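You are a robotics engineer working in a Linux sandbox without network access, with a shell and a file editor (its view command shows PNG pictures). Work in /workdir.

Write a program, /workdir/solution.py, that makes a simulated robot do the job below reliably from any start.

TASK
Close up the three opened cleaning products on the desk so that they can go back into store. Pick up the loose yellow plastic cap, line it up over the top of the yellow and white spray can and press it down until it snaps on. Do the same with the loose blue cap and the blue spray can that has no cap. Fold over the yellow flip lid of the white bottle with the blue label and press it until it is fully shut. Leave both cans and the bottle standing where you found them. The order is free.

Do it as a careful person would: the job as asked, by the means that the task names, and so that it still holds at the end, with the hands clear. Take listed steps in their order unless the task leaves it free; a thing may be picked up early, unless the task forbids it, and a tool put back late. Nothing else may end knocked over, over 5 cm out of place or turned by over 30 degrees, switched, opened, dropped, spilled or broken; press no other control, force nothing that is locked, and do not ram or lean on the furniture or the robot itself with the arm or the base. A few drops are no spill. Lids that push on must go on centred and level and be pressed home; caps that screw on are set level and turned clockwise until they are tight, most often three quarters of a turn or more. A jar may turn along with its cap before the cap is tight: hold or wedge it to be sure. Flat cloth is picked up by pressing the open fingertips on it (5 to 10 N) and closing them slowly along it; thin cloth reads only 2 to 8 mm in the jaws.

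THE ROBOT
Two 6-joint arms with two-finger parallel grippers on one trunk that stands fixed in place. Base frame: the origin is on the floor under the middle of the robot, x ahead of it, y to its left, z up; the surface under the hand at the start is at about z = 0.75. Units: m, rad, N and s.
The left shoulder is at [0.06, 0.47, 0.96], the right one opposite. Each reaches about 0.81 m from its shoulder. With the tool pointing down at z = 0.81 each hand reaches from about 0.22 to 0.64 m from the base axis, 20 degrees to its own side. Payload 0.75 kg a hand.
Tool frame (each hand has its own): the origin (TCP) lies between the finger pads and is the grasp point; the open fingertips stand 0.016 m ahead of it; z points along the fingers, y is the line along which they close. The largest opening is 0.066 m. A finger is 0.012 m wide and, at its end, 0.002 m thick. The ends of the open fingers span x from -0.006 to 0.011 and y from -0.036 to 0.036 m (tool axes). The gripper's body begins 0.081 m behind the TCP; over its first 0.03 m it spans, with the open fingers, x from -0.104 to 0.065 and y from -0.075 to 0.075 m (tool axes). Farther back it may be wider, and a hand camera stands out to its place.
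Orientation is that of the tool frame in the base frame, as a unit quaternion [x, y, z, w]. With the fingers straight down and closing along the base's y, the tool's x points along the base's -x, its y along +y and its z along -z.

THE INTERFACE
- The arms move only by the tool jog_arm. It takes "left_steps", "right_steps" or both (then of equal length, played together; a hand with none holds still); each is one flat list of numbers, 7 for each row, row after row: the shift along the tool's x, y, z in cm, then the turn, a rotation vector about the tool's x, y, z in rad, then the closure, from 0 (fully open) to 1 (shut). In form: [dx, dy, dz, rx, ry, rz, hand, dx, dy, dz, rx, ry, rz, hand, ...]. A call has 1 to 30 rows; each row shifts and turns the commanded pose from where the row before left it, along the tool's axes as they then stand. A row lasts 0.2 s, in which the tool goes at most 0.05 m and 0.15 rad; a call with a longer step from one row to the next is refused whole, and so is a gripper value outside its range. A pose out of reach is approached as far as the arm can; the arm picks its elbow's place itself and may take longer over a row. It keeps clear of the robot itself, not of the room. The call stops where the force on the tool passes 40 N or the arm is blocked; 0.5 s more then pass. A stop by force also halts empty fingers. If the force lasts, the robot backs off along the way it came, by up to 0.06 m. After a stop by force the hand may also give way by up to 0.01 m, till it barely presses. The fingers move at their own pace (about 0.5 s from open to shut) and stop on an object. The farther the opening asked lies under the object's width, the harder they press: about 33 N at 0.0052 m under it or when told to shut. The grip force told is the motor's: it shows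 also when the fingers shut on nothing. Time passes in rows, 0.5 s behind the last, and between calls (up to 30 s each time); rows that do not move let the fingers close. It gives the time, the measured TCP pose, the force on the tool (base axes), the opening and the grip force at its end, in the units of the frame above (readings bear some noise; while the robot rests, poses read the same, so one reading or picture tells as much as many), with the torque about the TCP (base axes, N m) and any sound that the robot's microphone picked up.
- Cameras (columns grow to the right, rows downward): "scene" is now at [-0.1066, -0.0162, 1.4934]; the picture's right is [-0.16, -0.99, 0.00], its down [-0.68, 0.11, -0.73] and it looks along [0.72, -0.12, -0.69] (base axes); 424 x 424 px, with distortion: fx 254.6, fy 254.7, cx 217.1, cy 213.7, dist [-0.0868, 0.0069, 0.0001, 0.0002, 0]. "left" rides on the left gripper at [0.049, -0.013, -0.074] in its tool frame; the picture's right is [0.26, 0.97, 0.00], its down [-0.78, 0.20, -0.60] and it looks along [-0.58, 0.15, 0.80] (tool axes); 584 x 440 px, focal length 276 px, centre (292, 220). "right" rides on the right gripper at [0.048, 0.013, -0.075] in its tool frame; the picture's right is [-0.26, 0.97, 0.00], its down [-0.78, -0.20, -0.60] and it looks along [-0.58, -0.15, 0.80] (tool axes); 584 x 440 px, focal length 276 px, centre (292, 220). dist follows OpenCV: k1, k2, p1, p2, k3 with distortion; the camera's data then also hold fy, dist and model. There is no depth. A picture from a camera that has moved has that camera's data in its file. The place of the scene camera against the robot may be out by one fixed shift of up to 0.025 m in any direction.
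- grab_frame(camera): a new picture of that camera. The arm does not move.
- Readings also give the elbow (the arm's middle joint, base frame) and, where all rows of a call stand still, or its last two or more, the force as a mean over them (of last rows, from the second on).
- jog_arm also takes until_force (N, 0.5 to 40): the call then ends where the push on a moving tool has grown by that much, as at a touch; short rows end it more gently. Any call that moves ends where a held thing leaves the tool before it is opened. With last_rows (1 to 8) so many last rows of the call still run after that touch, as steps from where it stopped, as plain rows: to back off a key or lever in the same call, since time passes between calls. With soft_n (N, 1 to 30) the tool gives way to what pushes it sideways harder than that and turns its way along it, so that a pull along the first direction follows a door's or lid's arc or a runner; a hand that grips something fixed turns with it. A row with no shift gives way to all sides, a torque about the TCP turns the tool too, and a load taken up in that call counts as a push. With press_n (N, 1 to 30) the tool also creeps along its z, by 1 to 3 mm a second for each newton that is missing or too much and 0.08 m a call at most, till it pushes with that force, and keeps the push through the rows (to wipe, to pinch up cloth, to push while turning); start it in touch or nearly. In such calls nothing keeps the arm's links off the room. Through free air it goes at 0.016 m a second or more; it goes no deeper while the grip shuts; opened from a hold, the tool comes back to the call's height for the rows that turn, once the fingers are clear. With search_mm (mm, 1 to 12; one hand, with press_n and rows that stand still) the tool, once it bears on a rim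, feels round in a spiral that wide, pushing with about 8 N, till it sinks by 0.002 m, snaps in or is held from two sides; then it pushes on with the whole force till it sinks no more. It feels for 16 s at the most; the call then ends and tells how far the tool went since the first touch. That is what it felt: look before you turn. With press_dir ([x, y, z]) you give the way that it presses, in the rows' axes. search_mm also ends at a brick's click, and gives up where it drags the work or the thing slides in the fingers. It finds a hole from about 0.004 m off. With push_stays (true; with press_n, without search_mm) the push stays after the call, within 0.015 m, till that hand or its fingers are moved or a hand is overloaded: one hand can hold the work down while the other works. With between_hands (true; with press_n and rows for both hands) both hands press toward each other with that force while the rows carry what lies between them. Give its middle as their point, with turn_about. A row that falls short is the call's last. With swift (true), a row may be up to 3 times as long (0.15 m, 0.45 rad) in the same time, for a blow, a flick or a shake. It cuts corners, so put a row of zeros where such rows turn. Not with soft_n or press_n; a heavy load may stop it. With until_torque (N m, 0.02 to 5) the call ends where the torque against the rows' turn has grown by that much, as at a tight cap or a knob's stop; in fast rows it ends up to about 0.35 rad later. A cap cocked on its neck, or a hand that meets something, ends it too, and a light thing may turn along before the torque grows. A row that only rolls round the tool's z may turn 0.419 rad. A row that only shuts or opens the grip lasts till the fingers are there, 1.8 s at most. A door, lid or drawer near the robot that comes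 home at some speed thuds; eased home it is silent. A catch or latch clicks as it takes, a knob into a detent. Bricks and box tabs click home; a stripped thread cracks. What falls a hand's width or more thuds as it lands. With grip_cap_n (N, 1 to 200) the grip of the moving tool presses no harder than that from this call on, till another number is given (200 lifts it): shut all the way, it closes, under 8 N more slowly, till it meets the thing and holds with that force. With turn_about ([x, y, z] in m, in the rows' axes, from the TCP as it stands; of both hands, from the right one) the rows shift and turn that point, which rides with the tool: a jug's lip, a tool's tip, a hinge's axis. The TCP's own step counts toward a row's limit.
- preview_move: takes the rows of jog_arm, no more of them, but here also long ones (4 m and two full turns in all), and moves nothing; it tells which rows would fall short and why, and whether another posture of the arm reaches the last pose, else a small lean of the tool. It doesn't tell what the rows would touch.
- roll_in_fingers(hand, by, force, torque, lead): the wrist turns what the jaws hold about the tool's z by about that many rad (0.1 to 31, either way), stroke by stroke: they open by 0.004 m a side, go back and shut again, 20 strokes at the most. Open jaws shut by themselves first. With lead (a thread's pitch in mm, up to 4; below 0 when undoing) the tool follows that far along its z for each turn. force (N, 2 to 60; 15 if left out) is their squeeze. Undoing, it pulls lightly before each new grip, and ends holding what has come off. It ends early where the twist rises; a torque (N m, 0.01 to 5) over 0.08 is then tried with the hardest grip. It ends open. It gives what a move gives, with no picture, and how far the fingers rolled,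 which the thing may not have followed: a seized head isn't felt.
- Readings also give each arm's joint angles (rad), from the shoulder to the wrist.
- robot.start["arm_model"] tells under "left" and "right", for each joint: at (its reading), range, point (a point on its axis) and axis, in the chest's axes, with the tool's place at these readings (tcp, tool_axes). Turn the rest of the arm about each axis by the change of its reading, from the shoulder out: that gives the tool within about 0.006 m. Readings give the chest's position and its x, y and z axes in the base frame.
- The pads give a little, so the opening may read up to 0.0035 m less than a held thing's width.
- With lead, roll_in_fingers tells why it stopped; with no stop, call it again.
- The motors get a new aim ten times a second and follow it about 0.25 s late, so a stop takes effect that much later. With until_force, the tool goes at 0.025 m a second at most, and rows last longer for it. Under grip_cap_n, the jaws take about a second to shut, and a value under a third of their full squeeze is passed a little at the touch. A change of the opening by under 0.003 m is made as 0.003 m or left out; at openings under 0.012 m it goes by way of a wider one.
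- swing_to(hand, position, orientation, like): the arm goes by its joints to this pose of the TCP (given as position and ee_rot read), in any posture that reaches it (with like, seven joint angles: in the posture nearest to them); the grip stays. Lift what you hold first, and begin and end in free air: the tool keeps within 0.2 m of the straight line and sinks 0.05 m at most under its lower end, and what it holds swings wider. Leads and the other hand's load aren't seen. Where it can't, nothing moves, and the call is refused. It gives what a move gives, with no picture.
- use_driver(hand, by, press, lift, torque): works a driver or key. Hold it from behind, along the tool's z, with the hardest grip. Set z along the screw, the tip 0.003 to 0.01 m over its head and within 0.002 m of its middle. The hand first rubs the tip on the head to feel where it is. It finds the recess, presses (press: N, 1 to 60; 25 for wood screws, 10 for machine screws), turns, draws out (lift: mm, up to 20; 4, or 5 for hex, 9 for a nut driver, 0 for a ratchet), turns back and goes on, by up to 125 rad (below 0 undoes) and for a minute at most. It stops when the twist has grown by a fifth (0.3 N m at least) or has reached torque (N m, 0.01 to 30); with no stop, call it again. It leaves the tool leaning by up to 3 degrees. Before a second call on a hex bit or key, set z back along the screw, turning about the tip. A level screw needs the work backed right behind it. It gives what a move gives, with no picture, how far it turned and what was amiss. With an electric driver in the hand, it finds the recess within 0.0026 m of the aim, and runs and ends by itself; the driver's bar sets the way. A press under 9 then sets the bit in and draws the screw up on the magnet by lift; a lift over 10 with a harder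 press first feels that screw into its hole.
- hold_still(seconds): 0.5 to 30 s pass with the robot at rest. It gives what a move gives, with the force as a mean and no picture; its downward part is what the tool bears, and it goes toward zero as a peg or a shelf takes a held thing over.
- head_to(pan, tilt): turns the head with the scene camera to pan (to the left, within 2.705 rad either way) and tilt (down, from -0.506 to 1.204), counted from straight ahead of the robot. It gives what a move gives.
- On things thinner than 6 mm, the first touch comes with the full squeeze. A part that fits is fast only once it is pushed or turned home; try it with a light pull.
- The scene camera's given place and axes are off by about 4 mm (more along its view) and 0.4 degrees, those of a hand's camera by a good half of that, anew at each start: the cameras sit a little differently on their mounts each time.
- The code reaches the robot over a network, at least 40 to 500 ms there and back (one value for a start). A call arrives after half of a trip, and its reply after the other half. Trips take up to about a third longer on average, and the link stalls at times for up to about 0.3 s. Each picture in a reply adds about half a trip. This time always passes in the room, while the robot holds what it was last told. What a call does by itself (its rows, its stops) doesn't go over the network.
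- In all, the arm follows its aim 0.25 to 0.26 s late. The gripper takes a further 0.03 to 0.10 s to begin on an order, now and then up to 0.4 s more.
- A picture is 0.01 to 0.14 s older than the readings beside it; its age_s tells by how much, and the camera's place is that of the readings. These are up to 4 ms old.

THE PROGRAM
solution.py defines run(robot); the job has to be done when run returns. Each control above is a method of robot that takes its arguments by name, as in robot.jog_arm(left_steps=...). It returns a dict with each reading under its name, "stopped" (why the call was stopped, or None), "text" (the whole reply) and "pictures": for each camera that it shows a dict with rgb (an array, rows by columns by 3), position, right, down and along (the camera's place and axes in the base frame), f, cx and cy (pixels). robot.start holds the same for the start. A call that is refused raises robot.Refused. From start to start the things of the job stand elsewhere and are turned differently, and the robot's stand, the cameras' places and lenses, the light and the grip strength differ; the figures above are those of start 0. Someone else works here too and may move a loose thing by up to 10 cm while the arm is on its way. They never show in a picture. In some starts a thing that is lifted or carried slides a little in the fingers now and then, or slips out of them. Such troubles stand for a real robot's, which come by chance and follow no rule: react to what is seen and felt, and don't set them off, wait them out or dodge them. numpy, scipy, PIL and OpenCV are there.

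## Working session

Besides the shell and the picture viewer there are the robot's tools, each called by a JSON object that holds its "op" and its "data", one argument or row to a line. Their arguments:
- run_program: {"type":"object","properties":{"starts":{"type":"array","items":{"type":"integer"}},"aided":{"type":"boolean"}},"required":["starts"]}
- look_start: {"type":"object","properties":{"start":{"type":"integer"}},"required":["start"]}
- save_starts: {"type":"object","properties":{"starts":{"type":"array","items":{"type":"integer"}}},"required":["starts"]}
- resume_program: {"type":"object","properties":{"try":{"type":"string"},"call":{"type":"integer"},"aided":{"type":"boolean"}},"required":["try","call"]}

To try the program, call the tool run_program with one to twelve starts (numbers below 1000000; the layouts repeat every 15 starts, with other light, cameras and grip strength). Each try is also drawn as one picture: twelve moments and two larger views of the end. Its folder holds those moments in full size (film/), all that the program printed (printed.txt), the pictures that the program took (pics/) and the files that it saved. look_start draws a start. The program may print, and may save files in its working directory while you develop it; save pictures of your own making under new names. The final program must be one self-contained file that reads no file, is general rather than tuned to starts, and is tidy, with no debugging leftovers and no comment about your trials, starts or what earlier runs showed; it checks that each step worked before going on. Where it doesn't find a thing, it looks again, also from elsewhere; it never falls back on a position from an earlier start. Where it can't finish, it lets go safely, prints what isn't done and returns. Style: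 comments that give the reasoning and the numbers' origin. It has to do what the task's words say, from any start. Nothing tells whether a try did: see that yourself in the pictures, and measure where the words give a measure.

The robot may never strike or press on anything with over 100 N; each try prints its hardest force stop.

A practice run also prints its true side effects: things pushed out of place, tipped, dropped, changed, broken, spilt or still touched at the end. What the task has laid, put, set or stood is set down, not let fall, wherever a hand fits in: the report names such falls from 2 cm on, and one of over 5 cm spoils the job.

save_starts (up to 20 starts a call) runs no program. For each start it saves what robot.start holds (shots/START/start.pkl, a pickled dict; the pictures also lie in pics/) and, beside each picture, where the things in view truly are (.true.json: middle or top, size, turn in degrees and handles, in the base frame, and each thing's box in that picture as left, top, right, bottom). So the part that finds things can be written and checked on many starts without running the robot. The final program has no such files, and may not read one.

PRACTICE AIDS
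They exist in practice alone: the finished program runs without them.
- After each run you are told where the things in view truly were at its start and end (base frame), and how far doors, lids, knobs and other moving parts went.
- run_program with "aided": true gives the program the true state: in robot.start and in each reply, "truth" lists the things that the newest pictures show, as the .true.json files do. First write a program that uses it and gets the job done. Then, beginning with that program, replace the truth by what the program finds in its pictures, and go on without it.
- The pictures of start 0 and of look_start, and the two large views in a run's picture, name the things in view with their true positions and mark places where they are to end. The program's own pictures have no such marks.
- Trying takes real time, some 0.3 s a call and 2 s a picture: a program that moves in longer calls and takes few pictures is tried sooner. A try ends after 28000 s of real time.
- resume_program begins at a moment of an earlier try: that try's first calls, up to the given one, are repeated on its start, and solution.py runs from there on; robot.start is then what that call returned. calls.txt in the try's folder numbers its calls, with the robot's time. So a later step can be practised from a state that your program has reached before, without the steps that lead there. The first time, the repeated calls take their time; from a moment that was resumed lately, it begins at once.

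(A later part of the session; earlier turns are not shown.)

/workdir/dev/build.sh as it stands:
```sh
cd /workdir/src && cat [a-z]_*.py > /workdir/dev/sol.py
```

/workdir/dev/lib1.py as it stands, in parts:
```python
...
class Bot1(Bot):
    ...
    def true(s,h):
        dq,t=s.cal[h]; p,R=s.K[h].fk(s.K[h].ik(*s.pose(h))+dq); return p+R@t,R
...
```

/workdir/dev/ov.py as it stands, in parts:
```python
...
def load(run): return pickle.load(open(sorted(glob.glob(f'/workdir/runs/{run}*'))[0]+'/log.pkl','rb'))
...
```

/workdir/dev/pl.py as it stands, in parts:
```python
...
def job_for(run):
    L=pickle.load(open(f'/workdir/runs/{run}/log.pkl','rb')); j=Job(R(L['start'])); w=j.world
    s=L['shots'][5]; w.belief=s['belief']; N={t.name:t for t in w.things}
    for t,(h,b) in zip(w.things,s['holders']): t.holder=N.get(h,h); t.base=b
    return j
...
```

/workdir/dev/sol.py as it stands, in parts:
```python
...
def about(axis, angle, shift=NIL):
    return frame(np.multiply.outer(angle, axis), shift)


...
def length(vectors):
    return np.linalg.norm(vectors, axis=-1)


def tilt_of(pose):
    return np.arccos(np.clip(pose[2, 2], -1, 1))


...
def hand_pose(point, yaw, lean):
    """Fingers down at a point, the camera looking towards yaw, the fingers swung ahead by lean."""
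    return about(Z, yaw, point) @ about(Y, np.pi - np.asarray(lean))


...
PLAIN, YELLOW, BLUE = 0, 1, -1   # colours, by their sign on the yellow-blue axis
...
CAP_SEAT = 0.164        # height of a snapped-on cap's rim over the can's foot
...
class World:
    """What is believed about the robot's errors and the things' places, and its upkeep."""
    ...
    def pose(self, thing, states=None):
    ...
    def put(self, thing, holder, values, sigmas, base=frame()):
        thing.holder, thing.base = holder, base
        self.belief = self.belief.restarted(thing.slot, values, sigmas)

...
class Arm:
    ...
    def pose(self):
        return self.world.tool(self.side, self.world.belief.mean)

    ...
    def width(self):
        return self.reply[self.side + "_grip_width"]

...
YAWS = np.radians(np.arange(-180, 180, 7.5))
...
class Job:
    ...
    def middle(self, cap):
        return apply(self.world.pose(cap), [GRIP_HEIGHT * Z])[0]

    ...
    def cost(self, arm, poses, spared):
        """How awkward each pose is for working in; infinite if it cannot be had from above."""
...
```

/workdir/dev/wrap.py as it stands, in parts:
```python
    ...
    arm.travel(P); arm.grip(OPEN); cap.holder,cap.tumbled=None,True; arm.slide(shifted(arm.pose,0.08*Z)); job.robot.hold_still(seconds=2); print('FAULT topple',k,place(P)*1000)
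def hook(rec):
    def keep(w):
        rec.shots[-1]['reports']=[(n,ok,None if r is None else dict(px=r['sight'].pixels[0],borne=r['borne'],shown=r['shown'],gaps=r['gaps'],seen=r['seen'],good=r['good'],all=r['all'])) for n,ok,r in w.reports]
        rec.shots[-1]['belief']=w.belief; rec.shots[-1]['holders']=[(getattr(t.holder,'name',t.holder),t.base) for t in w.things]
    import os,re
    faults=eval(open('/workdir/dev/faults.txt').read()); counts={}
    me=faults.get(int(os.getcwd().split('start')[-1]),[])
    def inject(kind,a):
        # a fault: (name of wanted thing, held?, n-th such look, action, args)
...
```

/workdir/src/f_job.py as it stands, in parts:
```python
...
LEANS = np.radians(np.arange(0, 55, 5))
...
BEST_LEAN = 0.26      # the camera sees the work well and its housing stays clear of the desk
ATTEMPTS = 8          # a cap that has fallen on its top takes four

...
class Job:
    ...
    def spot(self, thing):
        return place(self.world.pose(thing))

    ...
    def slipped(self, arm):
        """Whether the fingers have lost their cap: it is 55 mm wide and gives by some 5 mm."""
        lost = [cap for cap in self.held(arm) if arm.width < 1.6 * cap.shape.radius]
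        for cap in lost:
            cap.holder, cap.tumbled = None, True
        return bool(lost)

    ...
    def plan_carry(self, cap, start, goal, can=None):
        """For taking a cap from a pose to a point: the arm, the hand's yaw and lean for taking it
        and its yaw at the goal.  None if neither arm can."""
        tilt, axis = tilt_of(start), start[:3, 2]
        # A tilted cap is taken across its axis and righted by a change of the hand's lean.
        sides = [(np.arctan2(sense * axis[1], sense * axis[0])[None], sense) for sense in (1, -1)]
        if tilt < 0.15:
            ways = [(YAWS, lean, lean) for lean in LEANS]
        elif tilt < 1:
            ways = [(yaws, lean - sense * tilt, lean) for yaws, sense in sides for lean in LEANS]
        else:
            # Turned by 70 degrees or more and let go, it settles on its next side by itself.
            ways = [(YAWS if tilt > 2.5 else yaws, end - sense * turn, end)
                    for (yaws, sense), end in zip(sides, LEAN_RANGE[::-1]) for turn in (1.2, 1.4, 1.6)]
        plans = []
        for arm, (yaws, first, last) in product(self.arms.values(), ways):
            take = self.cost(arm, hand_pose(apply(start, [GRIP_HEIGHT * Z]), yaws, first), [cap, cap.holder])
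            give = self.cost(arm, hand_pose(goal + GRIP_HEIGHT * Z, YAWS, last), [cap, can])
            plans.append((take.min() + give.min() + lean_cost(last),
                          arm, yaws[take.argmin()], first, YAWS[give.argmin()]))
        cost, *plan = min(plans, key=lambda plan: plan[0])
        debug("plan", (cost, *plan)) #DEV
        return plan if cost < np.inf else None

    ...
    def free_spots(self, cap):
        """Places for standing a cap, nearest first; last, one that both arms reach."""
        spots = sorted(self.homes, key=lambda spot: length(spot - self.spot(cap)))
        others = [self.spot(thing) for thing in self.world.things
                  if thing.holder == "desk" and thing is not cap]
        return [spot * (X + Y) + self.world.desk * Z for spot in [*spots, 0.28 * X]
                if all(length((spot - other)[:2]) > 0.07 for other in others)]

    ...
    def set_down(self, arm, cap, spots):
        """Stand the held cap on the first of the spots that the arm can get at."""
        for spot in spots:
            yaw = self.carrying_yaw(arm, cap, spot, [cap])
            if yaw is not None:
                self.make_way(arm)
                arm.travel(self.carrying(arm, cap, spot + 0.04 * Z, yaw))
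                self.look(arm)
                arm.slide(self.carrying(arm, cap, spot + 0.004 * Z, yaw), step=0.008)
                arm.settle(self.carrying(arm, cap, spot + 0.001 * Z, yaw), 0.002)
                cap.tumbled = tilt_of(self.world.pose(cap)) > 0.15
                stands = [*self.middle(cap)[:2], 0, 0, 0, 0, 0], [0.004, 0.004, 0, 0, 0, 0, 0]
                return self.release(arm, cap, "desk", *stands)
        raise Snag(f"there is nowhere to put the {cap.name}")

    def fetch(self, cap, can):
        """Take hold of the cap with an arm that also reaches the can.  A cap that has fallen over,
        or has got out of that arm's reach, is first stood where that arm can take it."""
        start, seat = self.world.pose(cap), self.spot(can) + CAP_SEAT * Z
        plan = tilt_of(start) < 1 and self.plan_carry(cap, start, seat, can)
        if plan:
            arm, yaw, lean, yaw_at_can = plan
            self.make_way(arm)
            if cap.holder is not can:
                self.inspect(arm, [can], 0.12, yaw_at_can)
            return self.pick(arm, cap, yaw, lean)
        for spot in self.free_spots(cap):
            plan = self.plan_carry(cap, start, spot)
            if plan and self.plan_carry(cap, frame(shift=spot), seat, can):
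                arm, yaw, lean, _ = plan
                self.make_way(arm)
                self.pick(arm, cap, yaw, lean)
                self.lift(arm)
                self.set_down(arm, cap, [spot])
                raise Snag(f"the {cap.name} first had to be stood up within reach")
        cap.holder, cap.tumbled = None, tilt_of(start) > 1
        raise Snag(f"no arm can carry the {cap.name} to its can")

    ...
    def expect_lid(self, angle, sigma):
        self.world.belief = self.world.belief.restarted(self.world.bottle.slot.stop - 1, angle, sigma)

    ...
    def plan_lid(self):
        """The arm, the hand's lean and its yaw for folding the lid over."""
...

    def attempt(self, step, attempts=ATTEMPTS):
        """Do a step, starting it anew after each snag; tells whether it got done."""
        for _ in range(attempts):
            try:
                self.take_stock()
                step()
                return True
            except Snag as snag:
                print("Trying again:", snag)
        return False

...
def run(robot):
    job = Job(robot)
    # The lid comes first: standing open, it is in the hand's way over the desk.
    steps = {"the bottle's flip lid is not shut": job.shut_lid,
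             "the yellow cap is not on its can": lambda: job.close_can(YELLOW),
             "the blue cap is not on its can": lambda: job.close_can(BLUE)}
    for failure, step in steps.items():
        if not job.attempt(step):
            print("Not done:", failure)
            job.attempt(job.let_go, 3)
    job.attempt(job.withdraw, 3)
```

{"op": "run_program", "data": {
  "starts": [48,49,50,51,52,53,36,45],
  "aided": true
}}

```text
start 48: the program ran to its end; ended at 242 s after 151 calls; force stops 0; side effects: none; picture: runs/021_start48/film.png
truly, at the start (base frame, m): furniture polish can middle [0.53, -0.075, 0.847], turned 58.0 degrees; air freshener can middle [0.493, -0.24, 0.847], turned -102.0 degrees; cream cleaner flip lid middle [0.42, 0.13, 0.974], turned to 110.0 degrees (shut 0.0, open 150.0); cream cleaner middle [0.39, 0.13, 0.853], turned -90.0 degrees; lid middle [0.27, -0.23, 0.776], turned -90.0 degrees; lid middle [0.27, -0.01, 0.776], turned -90.0 degrees
truly, at the end (base frame, m): furniture polish can middle [0.53, -0.075, 0.847], turned 58.0 degrees; air freshener can middle [0.493, -0.24, 0.847], turned -102.0 degrees; cream cleaner flip lid middle [0.39, 0.13, 0.96], turned to -0.0 degrees (shut 0.0, open 150.0); squeegee middle [0.29, 0.67, 0.762], turned -90.0 degrees; lid middle [0.493, -0.24, 0.94], turned 133.0 degrees; paper ball middle [0.48, 0.611, 0.766], turned -90.0 degrees
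truly, parts that move: cream cleaner flip lid turns from 0 (shut) to 150 (open) degrees: 110 at the start, -0 to 110 on the way, -0 at the end; spray trigger turns from 0 (shut) to 19 (open) degrees: -0 at the start, -0 to -0 on the way, -0 at the end
FAULT shift ['yellow cap', 0.06, 0.07]
Trying again: the yellow cap is not where the plan had it
Trying again: the yellow cap is not where the plan had it
END t 241.5 calls 151 pics 30 cpu 46

start 49: the program ran to its end; ended at 483 s after 141 calls; force stops 0; side effects: none; picture: runs/021_start49/film.png
truly, at the start (base frame, m): furniture polish can middle [0.454, 0.141, 0.847], turned -109.0 degrees; air freshener can middle [0.503, -0.067, 0.847], turned -113.0 degrees; cream cleaner flip lid middle [0.421, 0.23, 0.974], turned to 110.0 degrees (shut 0.0, open 150.0); cream cleaner middle [0.39, 0.23, 0.853], turned -90.0 degrees; lid middle [0.27, -0.13, 0.776], turned -90.0 degrees; lid middle [0.27, 0.09, 0.776], turned -90.0 degrees
truly, at the end (base frame, m): furniture polish can middle [0.454, 0.141, 0.847], turned -109.0 degrees; air freshener can middle [0.504, -0.067, 0.847], turned -113.0 degrees; cream cleaner flip lid middle [0.39, 0.23, 0.96], turned to -0.0 degrees (shut 0.0, open 150.0); cream cleaner middle [0.39, 0.23, 0.853], turned -90.0 degrees; squeegee middle [0.29, 0.77, 0.762], turned -90.0 degrees
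truly, parts that move: cream cleaner flip lid turns from 0 (shut) to 150 (open) degrees: 110 at the start, -0 to 110 on the way, -0 at the end; spray trigger turns from 0 (shut) to 19 (open) degrees: -0 at the start, -0 to -0 on the way, -0 at the end; spray nozzle turns from 0 (shut) to 90 (open) degrees: 0 at the start, 0 to 0 on the way, 0 at the end
FAULT shift ['yellow can', -0.06, 0.07]
Trying again: the yellow cap needs a new grip
Trying again: no arm can carry the yellow cap to its can
Trying again: no arm can carry the yellow cap to its can
Trying again: no arm can carry the yellow cap to its can
Trying again: no arm can carry the yellow cap to its can
Trying again: no arm can carry the yellow cap to its can
Trying again: no arm can carry the yellow cap to its can
Trying again: no arm can carry the yellow cap to its can
Not done: the yellow cap is not on its can
END t 482.9 calls 141 pics 28 cpu 226

start 50: the program ran to its end; ended at 219 s after 131 calls; force stops 0; side effects: none; picture: runs/021_start50/film.png
truly, at the start (base frame, m): furniture polish can middle [0.54, -0.283, 0.847], turned 163.0 degrees; air freshener can middle [0.349, -0.355, 0.847], turned 30.0 degrees; cream cleaner flip lid middle [0.471, 0.13, 0.974], turned to 110.0 degrees (shut 0.0, open 150.0); cream cleaner middle [0.44, 0.13, 0.853], turned -90.0 degrees; lid middle [0.32, -0.01, 0.776], turned -90.0 degrees; lid middle [0.32, -0.23, 0.776], turned -90.0 degrees
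truly, at the end (base frame, m): furniture polish can middle [0.54, -0.283, 0.847], turned 163.0 degrees; air freshener can middle [0.349, -0.355, 0.847], turned 30.0 degrees; cream cleaner flip lid middle [0.44, 0.13, 0.96], turned to -0.0 degrees (shut 0.0, open 150.0); lid middle [0.349, -0.355, 0.94], turned -30.0 degrees; lid middle [0.54, -0.283, 0.94], turned -81.0 degrees; squeegee middle [0.34, 0.67, 0.762], turned -90.0 degrees
truly, parts that move: cream cleaner flip lid turns from 0 (shut) to 150 (open) degrees: 110 at the start, -0 to 110 on the way, -0 at the end; spray trigger turns from 0 (shut) to 19 (open) degrees: -0 at the start, -0 to -0 on the way, -0 at the end; spray nozzle turns from 0 (shut) to 90 (open) degrees: 0 at the start, 0 to 0 on the way, 0 at the end
FAULT shift ['blue can', 0.05, -0.08]
Trying again: the blue can does not show under its cap
END t 218.8 calls 131 pics 28 cpu 35

start 51: the program ran to its end; ended at 234 s after 129 calls; force stops 0; side effects: none; picture: runs/021_start51/film.png
truly, at the start (base frame, m): furniture polish can middle [0.334, -0.173, 0.847], turned -115.0 degrees; air freshener can middle [0.422, -0.365, 0.847], turned -44.0 degrees; cream cleaner flip lid middle [0.421, 0.08, 0.974], turned to 110.0 degrees (shut 0.0, open 150.0); cream cleaner middle [0.39, 0.08, 0.853], turned -90.0 degrees; lid middle [0.27, -0.06, 0.776], turned -90.0 degrees; lid middle [0.27, -0.28, 0.776], turned -90.0 degrees
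truly, at the end (base frame, m): furniture polish can middle [0.334, -0.173, 0.847], turned -115.0 degrees; air freshener can middle [0.423, -0.364, 0.847], turned -44.0 degrees; cream cleaner flip lid middle [0.39, 0.08, 0.96], turned to -0.0 degrees (shut 0.0, open 150.0); lid middle [0.423, -0.364, 0.94], turned 159.0 degrees; squeegee middle [0.29, 0.62, 0.762], turned -90.0 degrees; spray head middle [0.647, -0.536, 0.884], turned -71.0 degrees; lid middle [0.334, -0.173, 0.94], turned 149.0 degrees; spray nozzle middle [0.665, -0.587, 0.995], turned to 0.0 degrees (shut 0.0, open 90.0); spray trigger middle [0.658, -0.565, 0.96], turned to -0.0 degrees (shut 0.0, open 19.0); paper ball middle [0.48, 0.561, 0.766], turned -90.0 degrees
truly, parts that move: cream cleaner flip lid turns from 0 (shut) to 150 (open) degrees: 110 at the start, -0 to 110 on the way, -0 at the end; spray nozzle turns from 0 (shut) to 90 (open) degrees: 0 at the start, 0 to 0 on the way, 0 at the end; spray trigger turns from 0 (shut) to 19 (open) degrees: -0 at the start, -0 to -0 on the way, -0 at the end
FAULT shift ['bottle', 0.07, 0.06]
Trying again: the bottle is not where the plan had it
Trying again: the bottle is not where the plan had it
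END t 233.7 calls 129 pics 26 cpu 32

start 52: the program ran to its end; ended at 231 s after 142 calls; force stops 0; side effects: none; picture: runs/021_start52/film.png
truly, at the start (base frame, m): furniture polish can middle [0.39, 0.336, 0.847], turned -167.0 degrees; air freshener can middle [0.45, 0.21, 0.847], turned -15.0 degrees; cream cleaner flip lid middle [0.241, 0.425, 0.974], turned to 110.0 degrees (shut 0.0, open 150.0); cream cleaner middle [0.219, 0.403, 0.853], turned -45.0 degrees; lid middle [0.233, 0.219, 0.776], turned -45.0 degrees
truly, at the end (base frame, m): furniture polish can middle [0.39, 0.336, 0.847], turned -167.0 degrees; air freshener can middle [0.451, 0.21, 0.847], turned -15.0 degrees; cream cleaner flip lid middle [0.219, 0.403, 0.96], turned to -0.0 degrees (shut 0.0, open 150.0); lid middle [0.39, 0.336, 0.94], turned 113.0 degrees; cream cleaner middle [0.219, 0.403, 0.853], turned -45.0 degrees; lid middle [0.451, 0.21, 0.94], turned 37.0 degrees
truly, parts that move: cream cleaner flip lid turns from 0 (shut) to 150 (open) degrees: 110 at the start, -0 to 110 on the way, -0 at the end; spray trigger turns from 0 (shut) to 19 (open) degrees: -0 at the start, -0 to -0 on the way, -0 at the end
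FAULT shift ['blue cap', 0.03, -0.04]
Trying again: the blue cap is not where the plan had it
Trying again: the blue cap is not where the plan had it
END t 230.7 calls 142 pics 30 cpu 40

start 53: the program ran to its end; ended at 258 s after 142 calls; force stops 0; side effects: none; picture: runs/021_start53/film.png
truly, at the start (base frame, m): furniture polish can middle [0.367, -0.203, 0.847], turned -3.0 degrees; air freshener can middle [0.553, -0.455, 0.847], turned -114.0 degrees; cream cleaner flip lid middle [0.42, 0.08, 0.974], turned to 110.0 degrees (shut 0.0, open 150.0); lid middle [0.27, -0.28, 0.776], turned -90.0 degrees; squeegee middle [0.29, 0.62, 0.762], turned -90.0 degrees; paper ball middle [0.48, 0.561, 0.766], turned -90.0 degrees
truly, at the end (base frame, m): furniture polish can middle [0.367, -0.203, 0.847], turned -3.0 degrees; air freshener can middle [0.554, -0.456, 0.847], turned -113.0 degrees; cream cleaner flip lid middle [0.39, 0.08, 0.96], turned to -0.0 degrees (shut 0.0, open 150.0); lid middle [0.554, -0.456, 0.94], turned 110.0 degrees; lid middle [0.367, -0.203, 0.94], turned 161.0 degrees; squeegee middle [0.29, 0.62, 0.762], turned -90.0 degrees; paper ball middle [0.48, 0.561, 0.766], turned -90.0 degrees
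truly, parts that move: cream cleaner flip lid turns from 0 (shut) to 150 (open) degrees: 110 at the start, -0 to 110 on the way, -0 at the end; spray trigger turns from 0 (shut) to 19 (open) degrees: -0 at the start, -0 to -0 on the way, -0 at the end; spray nozzle turns from 0 (shut) to 90 (open) degrees: 0 at the start, 0 to 0 on the way, 0 at the end
FAULT shift ['yellow cap', 0.07, 0.07]
FAULT shift ['blue cap', -0.05, 0.08]
FAULT shift ['blue can', -0.07, -0.07]
FAULT shift ['bottle', 0.03, -0.09]
Trying again: the bottle is not where the plan had it
Trying again: the yellow cap is not where the plan had it
Trying again: the blue cap is not where the plan had it
END t 257.5 calls 142 pics 29 cpu 44

start 36: the program ran to its end; ended at 345 s after 173 calls; force stops 0; side effects: none; picture: runs/021_start36/film.png
truly, at the start (base frame, m): furniture polish can middle [0.334, -0.173, 0.847], turned -115.0 degrees; air freshener can middle [0.422, -0.365, 0.847], turned -44.0 degrees; cream cleaner flip lid middle [0.421, 0.08, 0.974], turned to 110.0 degrees (shut 0.0, open 150.0); lid middle [0.27, -0.28, 0.776], turned -90.0 degrees; squeegee middle [0.29, 0.62, 0.762], turned -90.0 degrees; paper ball middle [0.48, 0.561, 0.766], turned -90.0 degrees; lid middle [0.27, -0.06, 0.776], turned -90.0 degrees
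truly, at the end (base frame, m): furniture polish can middle [0.334, -0.173, 0.847], turned -115.0 degrees; air freshener can middle [0.422, -0.365, 0.847], turned -43.0 degrees; cream cleaner flip lid middle [0.39, 0.08, 0.96], turned to -0.0 degrees (shut 0.0, open 150.0); lid middle [0.422, -0.365, 0.94], turned 159.0 degrees; squeegee middle [0.29, 0.62, 0.762], turned -90.0 degrees; spray head middle [0.647, -0.536, 0.884], turned -71.0 degrees; lid middle [0.334, -0.173, 0.94], turned 55.0 degrees; spray nozzle middle [0.665, -0.587, 0.995], turned to 0.0 degrees (shut 0.0, open 90.0); spray trigger middle [0.658, -0.565, 0.96], turned to -0.0 degrees (shut 0.0, open 19.0); paper ball middle [0.48, 0.561, 0.766], turned -90.0 degrees
truly, parts that move: cream cleaner flip lid turns from 0 (shut) to 150 (open) degrees: 110 at the start, -0 to 110 on the way, -0 at the end; spray nozzle turns from 0 (shut) to 90 (open) degrees: 0 at the start, 0 to 0 on the way, 0 at the end; spray trigger turns from 0 (shut) to 19 (open) degrees: -0 at the start, -0 to -0 on the way, -0 at the end
FAULT drop [0.3896, -0.2158, 1.0741]
Trying again: the right arm stopped: the held thing left the tool
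Trying again: the yellow cap is not where it should be
END t 345.0 calls 173 pics 35 cpu 54

start 45: the program ran to its end; ended at 448 s after 202 calls; force stops 0; side effects: none; picture: runs/021_start45/film.png
truly, at the start (base frame, m): furniture polish can middle [0.49, -0.238, 0.847], turned 135.0 degrees; air freshener can middle [0.395, -0.373, 0.847], turned 170.0 degrees; cream cleaner flip lid middle [0.42, 0.08, 0.974], turned to 110.0 degrees (shut 0.0, open 150.0); cream cleaner middle [0.39, 0.08, 0.853], turned -90.0 degrees; lid middle [0.27, -0.28, 0.776], turned -90.0 degrees; lid middle [0.27, -0.06, 0.776], turned -90.0 degrees
truly, at the end (base frame, m): furniture polish can middle [0.49, -0.237, 0.847], turned 135.0 degrees; air freshener can middle [0.395, -0.373, 0.847], turned 170.0 degrees; cream cleaner flip lid middle [0.39, 0.08, 0.96], turned to -0.0 degrees (shut 0.0, open 150.0); lid middle [0.395, -0.373, 0.94], turned 135.0 degrees; squeegee middle [0.29, 0.62, 0.762], turned -90.0 degrees; lid middle [0.49, -0.237, 0.94], turned 81.0 degrees; paper ball middle [0.48, 0.561, 0.766], turned -90.0 degrees
truly, parts that move: cream cleaner flip lid turns from 0 (shut) to 150 (open) degrees: 110 at the start, 0 to 110 on the way, -0 at the end; spray trigger turns from 0 (shut) to 19 (open) degrees: -0 at the start, -0 to -0 on the way, -0 at the end; spray nozzle turns from 0 (shut) to 90 (open) degrees: 0 at the start, 0 to 0 on the way, 0 at the end
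FAULT topple 6 [ 433.2 -126.6  815.5]
Trying again: the yellow cap first had to be stood up within reach
Trying again: the yellow cap first had to be stood up within reach
END t 447.4 calls 202 pics 42 cpu 68
```

```bash
cd /workdir; cat dev/pl.py; ls shots | head -40; python - <<'E'
import json,glob
for k in range(15):
    seen={}
    for s in glob.glob(f'/workdir/shots/*'):
        if int(s.split('/')[-1])%15!=k: continue
        for f in glob.glob(s+'/**/*.true.json',recursive=True):
            d=json.load(open(f)); 
            for t in (d if isinstance(d,list) else d.get('things',[])):
                c=t.get('centre') or t.get('middle')
                seen[(t['name'],round(c[0],2),round(c[1],2))]=t.get('turn',t.get('yaw'))
    print(k,' '.join(f"{n[:3]}{n.split()[-1][:3]}({x},{y})" for (n,x,y),v in sorted(seen.items()) if 'flip' not in n and 'nozzle' not in n and 'trigger' not in n))
E
```

```text
import sys,pickle,numpy as np,time
from sol import *
import sol
np.set_printoptions(linewidth=220,suppress=True,precision=1)
class R:
    def __init__(s,d): s.start=d
def job_for(run):
    L=pickle.load(open(f'/workdir/runs/{run}/log.pkl','rb')); j=Job(R(L['start'])); w=j.world
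    s=L['shots'][5]; w.belief=s['belief']; N={t.name:t for t in w.things}
    for t,(h,b) in zip(w.things,s['holders']): t.holder=N.get(h,h); t.base=b
    return j
if __name__=='__main__':
  for run in sys.argv[1:]:
    j=job_for(run); w=j.world
    for col in (YELLOW,BLUE):
        cap,can=w.caps[col],w.cans[col]; t=time.time()
        arm,take,lean,give=j.plan_carry(cap,w.pose(cap),j.spot(can)+CAP_SEAT*Z,can)
        out=[]
        for p,yaw,sp in ((j.spot(cap),take,[cap]),(j.spot(can)+CAP_SEAT*Z,give,[cap,can])):
            P=hand_pose(p+GRIP_HEIGHT*Z,yaw,lean); col_=np.array([shifted(P,r*Z) for r in (0,.03,.06,.1,.13)])
            out.append(f'yaw {np.degrees(yaw):.0f} room {j.room(col_,sp)*1000} leeway {arm.leeway(P):.2f}')
        print(run,cap.name,arm.side,f'lean {np.degrees(lean):.0f}',*out,f'{time.time()-t:.1f}s')
        w.put(cap,can,*World.SEATED)
0
1
10
11
12
13
14
15
16
17
18
19
2
3
4
5
6
7
8
9
0 aircan(0.4,-0.37) crecle(0.39,0.08) furcan(0.49,-0.24) lidlid(0.27,-0.28) lidlid(0.27,-0.06) papbal(0.48,0.56) papcup(0.55,0.68) sprhea(0.71,-0.57) squsqu(0.29,0.62)
1 aircan(0.34,-0.26) crecle(0.34,0.13) furcan(0.49,-0.07) lidlid(0.22,-0.23) lidlid(0.22,-0.01)
2 aircan(0.53,-0.22) crecle(0.39,0.13) furcan(0.38,-0.08) lidlid(0.27,-0.23) lidlid(0.27,-0.01)
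3 aircan(0.49,-0.24) crecle(0.39,0.13) furcan(0.53,-0.07) lidlid(0.27,-0.23) lidlid(0.27,-0.01)
4 aircan(0.5,-0.07) crecle(0.39,0.23) furcan(0.45,0.14) lidlid(0.27,-0.13) lidlid(0.27,0.09)
5 aircan(0.35,-0.35) furcan(0.54,-0.28) lidlid(0.32,-0.23) lidlid(0.32,-0.01)
6 aircan(0.42,-0.36) crecle(0.39,0.08) furcan(0.33,-0.17) lidlid(0.27,-0.28) lidlid(0.27,-0.06)
7 aircan(0.45,0.21) crecle(0.22,0.4) furcan(0.39,0.34) lidlid(0.23,0.22)
8 aircan(0.55,-0.46) furcan(0.37,-0.2) lidlid(0.27,-0.28) papbal(0.48,0.56) papcup(0.55,0.68) sprhea(0.72,-0.63) squsqu(0.29,0.62)
9 aircan(0.33,-0.17) crecle(0.34,0.13) furcan(0.45,0.09) lidlid(0.22,-0.23) lidlid(0.22,-0.01)
10 aircan(0.41,-0.3) crecle(0.39,0.18) furcan(0.34,0.03) lidlid(0.27,-0.18) lidlid(0.27,0.04)
11 aircan(0.49,-0.22) crecle(0.39,0.08) furcan(0.53,-0.1) lidlid(0.27,-0.28) lidlid(0.27,-0.06)
12 aircan(0.35,-0.43) crecle(0.34,0.13) furcan(0.25,-0.13) lidlid(0.22,-0.23) lidlid(0.22,-0.01)
13 aircan(0.44,-0.31) crecle(0.44,0.08) furcan(0.51,-0.05) lidlid(0.32,-0.28) lidlid(0.32,-0.06)
14 aircan(0.3,-0.33) crecle(0.34,0.13) furcan(0.37,-0.18) lidlid(0.22,-0.23) lidlid(0.22,-0.01)
```

```bash
cd /workdir/dev; python - <<'E'
p='../src/f_job.py'; s=open(p).read()
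def rep(a,b):
    global s
    assert s.count(a)==1,(s.count(a),a)
    s=s.replace(a,b)
rep("""        cap.holder, cap.tumbled = None, tilt_of(start) > 1
        raise""","""        # Either may have been mistaken or may have moved since, so both are looked for anew.
        cap.holder, cap.tumbled, can.holder = None, tilt_of(start) > 1, None
        raise""")
rep("it is 55 mm wide and gives by some 5 mm.","a held one reads 55 mm, its full width.")
open(p,'w').write(s)
E
sh build.sh; nproc
cat > mc.py <<'E'
import sys
from pl import *
from multiprocessing import Pool
def one(seed):
    rng=np.random.default_rng(seed); j=job_for('019_start5007'); w=j.world
    while True:
        o=np.array([rng.choice([.22,.27,.32]),rng.choice([-.06,-.01,.04,.09])]); a=0
        if rng.random()<0.2: a=rng.choice([-1,1])*np.pi/4; o=np.array([.233,.219]) if a>0 else np.array([.39,-.22])
        R=about(Z,a)[:2,:2]
        rel=[(0,0),(0,-.22),(.12,.14),(rng.uniform(.03,.28),rng.uniform(-.27,.10)),(rng.uniform(.03,.28),rng.uniform(-.42,-.16))]
        P=o+np.array(rel)@R.T; D=length(P[:,None]-P)+np.eye(5)
        if D.min()>.07 and D[3,4]>.12 and D[2,3]>.11 and P[:,0].min()>.21 and P[:,0].max()<.56 and abs(P[:,1]).max()<.47: break
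    for t,p in zip([w.caps[YELLOW],w.caps[BLUE],w.bottle,w.cans[YELLOW],w.cans[BLUE]],P):
        w.put(t,'desk',[*p,0,0,0,a*(t is w.bottle),1.92*(t is w.bottle)],0)
    out=[]; rec=[]
    sol.debug=lambda k,*x: rec.append(x[0][0])
    try: j.plan_lid()
    except Snag: w.bottle.holder='desk'
    j.expect_lid(0,0)
    for col in (YELLOW,BLUE):
        cap,can=w.caps[col],w.cans[col]
        j.plan_carry(cap,w.pose(cap),j.spot(can)+CAP_SEAT*Z,can); w.put(cap,can,*World.SEATED)
    return seed,rec,P
if __name__=='__main__':
    with Pool(4) as p: res=p.map(one,range(int(sys.argv[1])))
    C=np.array([r[1] for r in res]); print('inf',np.isinf(C).sum(0),'>10',(C>10).sum(0),'>5',(C>5).sum(0))
    np.set_printoptions(precision=2)
    for s,c,P in res:
        if max(c)>12: print(s,np.array(c),P.ravel())
E
OMP_NUM_THREADS=1 timeout 550 python mc.py 200
```

```text
2
```

```bash
cd /workdir/dev; pkill -f mc.py; sed -i 's/with Pool(4) as p: res=p.map(one,range(int(sys.argv\[1\])))/res=[]\n    for r in Pool(2).imap(one,range(int(sys.argv[1]))): res.append(r); print(r[0],np.round(r[1],1).tolist(),np.round(r[2].ravel(),2).tolist(),file=sys.stderr,flush=True)/' mc.py; time OMP_NUM_THREADS=1 timeout 100 python mc.py 6
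```

```text
inf [0 0 0] >10 [0 0 0] >5 [0 0 1]0 [1.1, 0.2, 0.3] [0.32, -0.06, 0.32, -0.28, 0.44, 0.08, 0.49, -0.21, 0.5, -0.39]
1 [0.5, 0.2, 1.7] [0.32, -0.01, 0.32, -0.23, 0.44, 0.13, 0.43, -0.11, 0.38, -0.33]
2 [0.1, 0.3, 1.9] [0.23, 0.22, 0.39, 0.06, 0.22, 0.4, 0.41, 0.31, 0.5, 0.05]
3 [1.1, 1.8, 2.2] [0.32, -0.06, 0.32, -0.28, 0.44, 0.08, 0.55, -0.11, 0.37, -0.37]
4 [0.2, 1.2, 5.2] [0.27, -0.01, 0.27, -0.23, 0.39, 0.13, 0.54, -0.15, 0.36, -0.29]
5 [0.2, 2.6, 0.9] [0.32, 0.09, 0.32, -0.13, 0.44, 0.23, 0.48, -0.07, 0.36, -0.23]

real	0m17.826s
user	0m33.408s
sys	0m0.879s
```

```bash
cd /workdir/dev; OMP_NUM_THREADS=1 timeout 570 python mc.py 170 2> mc.log; wc -l mc.log
```

```text
inf [0 2 2] >10 [ 0 11 21] >5 [ 0 26 39]
11 [ 0.14  1.68 23.03] [ 0.22 -0.06  0.22 -0.28  0.34  0.08  0.4  -0.32  0.29 -0.24]
12 [ 0.17  0.3  14.87] [ 0.27 -0.01  0.27 -0.23  0.39  0.13  0.35 -0.21  0.39 -0.37]
17 [ 0.19 14.12  0.27] [ 0.27  0.04  0.27 -0.18  0.39  0.18  0.31 -0.02  0.45 -0.38]
27 [ 0.18  3.18 16.6 ] [ 0.22  0.04  0.22 -0.18  0.34  0.18  0.28 -0.11  0.48 -0.17]
30 [ 0.14 17.61  2.3 ] [ 0.22 -0.06  0.22 -0.28  0.34  0.08  0.27 -0.11  0.45 -0.25]
34 [ 0.14 20.71  3.51] [ 0.22 -0.06  0.22 -0.28  0.34  0.08  0.31 -0.09  0.37 -0.27]
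37 [ 0.15  2.22 15.55] [ 0.22 -0.01  0.22 -0.23  0.34  0.13  0.3  -0.18  0.43 -0.41]
41 [ 0.21 14.59  0.25] [ 0.27  0.09  0.27 -0.13  0.39  0.23  0.33  0.13  0.51 -0.24]
42 [ 0.2   1.57 16.75] [ 0.22  0.09  0.22 -0.13  0.34  0.23  0.46  0.08  0.27 -0.08]
52 [ 0.14 17.67  5.42] [ 0.22 -0.06  0.22 -0.28  0.34  0.08  0.27 -0.15  0.35 -0.28]
53 [0.18  inf 1.65] [ 0.22  0.04  0.22 -0.18  0.34  0.18  0.3   0.06  0.47 -0.2 ]
54 [ 0.14 20.18 21.43] [ 0.22 -0.06  0.22 -0.28  0.34  0.08  0.27 -0.12  0.27 -0.36]
85 [ 0.14  9.37 15.88] [ 0.22 -0.06  0.22 -0.28  0.34  0.08  0.29 -0.14  0.29 -0.35]
92 [ 0.18  3.37 24.85] [ 0.22  0.04  0.22 -0.18  0.34  0.18  0.42 -0.11  0.26 -0.25]
98 [ 0.21  1.82 17.81] [ 0.27  0.09  0.27 -0.13  0.39  0.23  0.32 -0.07  0.32 -0.24]
101 [ 0.2   1.58 13.52] [ 0.22  0.09  0.22 -0.13  0.34  0.23  0.45  0.04  0.32 -0.09]
104 [ 0.18  1.99 22.74] [ 0.22  0.04  0.22 -0.18  0.34  0.18  0.41  0.07  0.27 -0.24]
105 [ 0.18 17.19  1.7 ] [ 0.22  0.04  0.22 -0.18  0.34  0.18  0.27 -0.04  0.35 -0.33]
108 [ 0.2   1.58 14.03] [ 0.22  0.09  0.22 -0.13  0.34  0.23  0.28 -0.05  0.31 -0.31]
112 [ 0.14  1.67 21.48] [ 0.22 -0.06  0.22 -0.28  0.34  0.08  0.45 -0.32  0.27 -0.35]
122 [ 0.08 14.56  0.13] [0.23 0.22 0.39 0.06 0.22 0.4  0.27 0.3  0.5  0.17]
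138 [ 0.14  1.68 12.43] [ 0.22 -0.06  0.22 -0.28  0.34  0.08  0.3  -0.22  0.45 -0.28]
144 [0.2  3.28  inf] [ 0.22  0.09  0.22 -0.13  0.34  0.23  0.29 -0.11  0.38 -0.29]
149 [0.14  inf 2.36] [ 0.22 -0.06  0.22 -0.28  0.34  0.08  0.31 -0.06  0.36 -0.43]
154 [0.18 3.41  inf] [ 0.22  0.04  0.22 -0.18  0.34  0.18  0.3  -0.16  0.48 -0.36]
155 [ 0.15  8.39 22.09] [ 0.22 -0.01  0.22 -0.23  0.34  0.13  0.34 -0.04  0.31 -0.24]
170 mc.log
```

```bash
cd /workdir/dev; cat > mc2.py <<'E'
from pl import *
import re
np.set_printoptions(linewidth=220,suppress=True,precision=0)
j=job_for('019_start5007'); w=j.world
for l in open('mc.log'):
    m=re.match(r'(\d+) (\[.*?\]) (\[.*\])',l); c=eval(m[2].replace('inf','1e9')); P=np.reshape(eval(m[3]),(5,2))
    if max(c)<17: continue
    for t,p in zip([w.caps[YELLOW],w.caps[BLUE],w.bottle,w.cans[YELLOW],w.cans[BLUE]],P): w.put(t,'desk',[*p,0,0,0,0,0],0)
    for k,col in enumerate((YELLOW,BLUE)):
        cap,can=w.caps[col],w.cans[col]
        if c[k+1]>=17:
            out=[]
            for lean in np.radians(np.arange(-40,61,10)):
                out.append(min(j.cost(a,hand_pose(j.middle(cap),YAWS,lean),[cap]).min() for a in j.arms.values()))
            print(m[1],c[k+1],P[k],np.round(P[3:]-P[k],2).ravel().tolist(),np.array(out))
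        w.put(cap,can,*World.SEATED)
E
python mc2.py
```

```text
11 23.0 [ 0. -0.] [0.18, -0.04, 0.07, 0.04] [inf inf inf inf inf 26. inf inf inf inf 26.]
30 17.6 [ 0. -0.] [0.05, -0.05, 0.23, -0.19] [inf inf inf inf inf 20. inf inf inf inf inf]
34 20.7 [ 0. -0.] [0.09, -0.03, 0.15, -0.21] [inf inf inf 21. 20. inf inf inf inf inf inf]
52 17.7 [ 0. -0.] [0.05, -0.09, 0.13, -0.22] [20. 21. 20. 20. 18. 15. 20. 21. 20. 21. inf]
53 1000000000.0 [0. 0.] [0.08, 0.02, 0.25, -0.24] [inf inf inf 21. inf inf inf inf inf inf inf]
54 20.2 [ 0. -0.] [0.05, -0.06, 0.05, -0.3] [inf inf inf 21. inf 20. inf inf inf inf inf]
54 21.4 [ 0. -0.] [0.05, 0.16, 0.05, -0.08] [14. 15. inf inf 23. 26. inf inf inf 24. 17.]
92 24.9 [ 0. -0.] [0.2, 0.07, 0.04, -0.07] [19. 20. inf 23. inf 23. inf 26. 22. 21. 25.]
98 17.8 [ 0. -0.] [0.05, 0.06, 0.05, -0.11] [inf inf inf 19. inf 16. 17. inf inf inf inf]
104 22.7 [ 0. -0.] [0.19, 0.25, 0.05, -0.06] [23. inf inf 23. inf 22. inf inf inf 24. 25.]
105 17.2 [0. 0.] [0.05, -0.08, 0.13, -0.37] [inf inf inf 21. 20. 18. inf 21. inf 20. 19.]
112 21.5 [ 0. -0.] [0.23, -0.04, 0.05, -0.07] [17. 20. inf inf 23. 26. inf inf inf inf 27.]
144 1000000000.0 [ 0. -0.] [0.07, 0.02, 0.16, -0.16] [inf inf inf inf inf inf inf inf inf inf inf]
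149 1000000000.0 [ 0. -0.] [0.09, 0.0, 0.14, -0.37] [inf inf inf 21. 21. inf inf inf inf inf inf]
154 1000000000.0 [ 0. -0.] [0.08, 0.02, 0.26, -0.18] [inf inf inf 23. inf inf inf inf inf inf inf]
155 22.1 [ 0. -0.] [0.12, 0.19, 0.09, -0.01] [inf inf inf 24. 23. inf inf inf inf inf inf]
```

```bash
cd /workdir/dev; python - <<'E'
p='../src/f_job.py'; s=open(p).read()
def rep(a,b):
    global s
    assert s.count(a)==1,(s.count(a),a)
    s=s.replace(a,b)
rep("""ATTEMPTS = 8          # a cap that has fallen on its top takes four""","""ATTEMPTS = 6          # at a step in one go; a cap that falls on its top takes four""")
rep("""            ways = [(YAWS, lean, lean) for lean in LEANS]
""","""            # Leaning back, the camera would not see the can; that will do for merely moving the cap.
            ways = [(YAWS, lean, lean) for lean in (LEANS if can else [*-LEANS[1:7], *LEANS])]
""")
rep("""        \"\"\"Places for standing a cap, nearest first; last, one that both arms reach.\"\"\"
        spots = sorted(self.homes, key=lambda spot: length(spot - self.spot(cap)))
""","""        \"\"\"Places for standing a cap: where caps have stood, or else close before the robot.\"\"\"
        spots = sorted(self.homes, key=lambda spot: length(spot - self.spot(cap)))
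        spots += [0.28 * X + y * Y for y in (0, -0.15, 0.15, -0.3, 0.3)]
""")
rep("for spot in [*spots, 0.28 * X]\n","for spot in spots\n")
rep("""    def attempt(self, step, attempts=ATTEMPTS):""","""    def attempt(self, step):""")
rep("for _ in range(attempts):","for _ in range(ATTEMPTS):")
rep("""    for failure, step in steps.items():
        if not job.attempt(step):
            print("Not done:", failure)
            job.attempt(job.let_go, 3)
    job.attempt(job.withdraw, 3)
""","""    # A step that fails gets a second turn, since the others may clear its way.
    for failure, step in 2 * list(steps.items()):
        if failure not in steps:
            continue
        if job.attempt(step):
            del steps[failure]
        elif not job.attempt(job.let_go):
            break
    job.attempt(job.withdraw)
    for failure in steps:
        print("Not done:", failure)
""")
open(p,'w').write(s)
E
sh build.sh; grep -n "homes" ../src/f_job.py
```

```text
52:        self.homes = []        # where caps have stood: the only spots known to be free of clutter
164:        self.homes += [self.middle(cap) for cap in self.world.caps.values() if cap.holder == "desk"]
255:        spots = sorted(self.homes, key=lambda spot: length(spot - self.spot(cap)))
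```

```bash
cd /workdir/dev; python - <<'E'
p='../src/f_job.py'; s=open(p).read()
def rep(a,b):
    global s
    assert s.count(a)==1,(s.count(a),a)
    s=s.replace(a,b)
rep("""        self.homes += [self.middle(cap) for cap in self.world.caps.values() if cap.holder == "desk"]
""","""        for cap in self.world.caps.values():
            if cap.holder == "desk" and all(length(self.middle(cap) - home) > 0.03 for home in self.homes):
                self.homes.append(self.middle(cap))
""")
open(p,'w').write(s)
s=open('wrap.py').read()
rep("def hook(rec):","""def phantom(job,cap,dx,dy):
    w=job.world; orig=w.columns; c=job.spot(cap)[:2]+[dx,dy]
    def columns(t):
        yield from orig(t)
        if t is w.bottle: yield c,0.027,w.desk+0.18
    w.columns=columns; print('FAULT phantom',c)
def hook(rec):""")
open('wrap.py','w').write(s)
E
sh build.sh
cat > faults.txt <<'E'
{49:[('yellow can',False,1,'shift','yellow can',-0.06,0.07)],
 46:[('seat',False,1,'exec',"phantom(job,N['yellow cap'],0.08,0.02)")],
 54:[('seat',False,1,'exec',"phantom(job,N['yellow cap'],0.085,0.0)")],
 60:[('seat',False,1,'exec',"phantom(job,N['blue cap'],0.06,0.0)")],
 55:[('yellow cap',True,1,'drop',1,0.3)],
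 57:[('blue cap',True,2,'drop',0,0.5)]}
E
```

```text
(no output)
```

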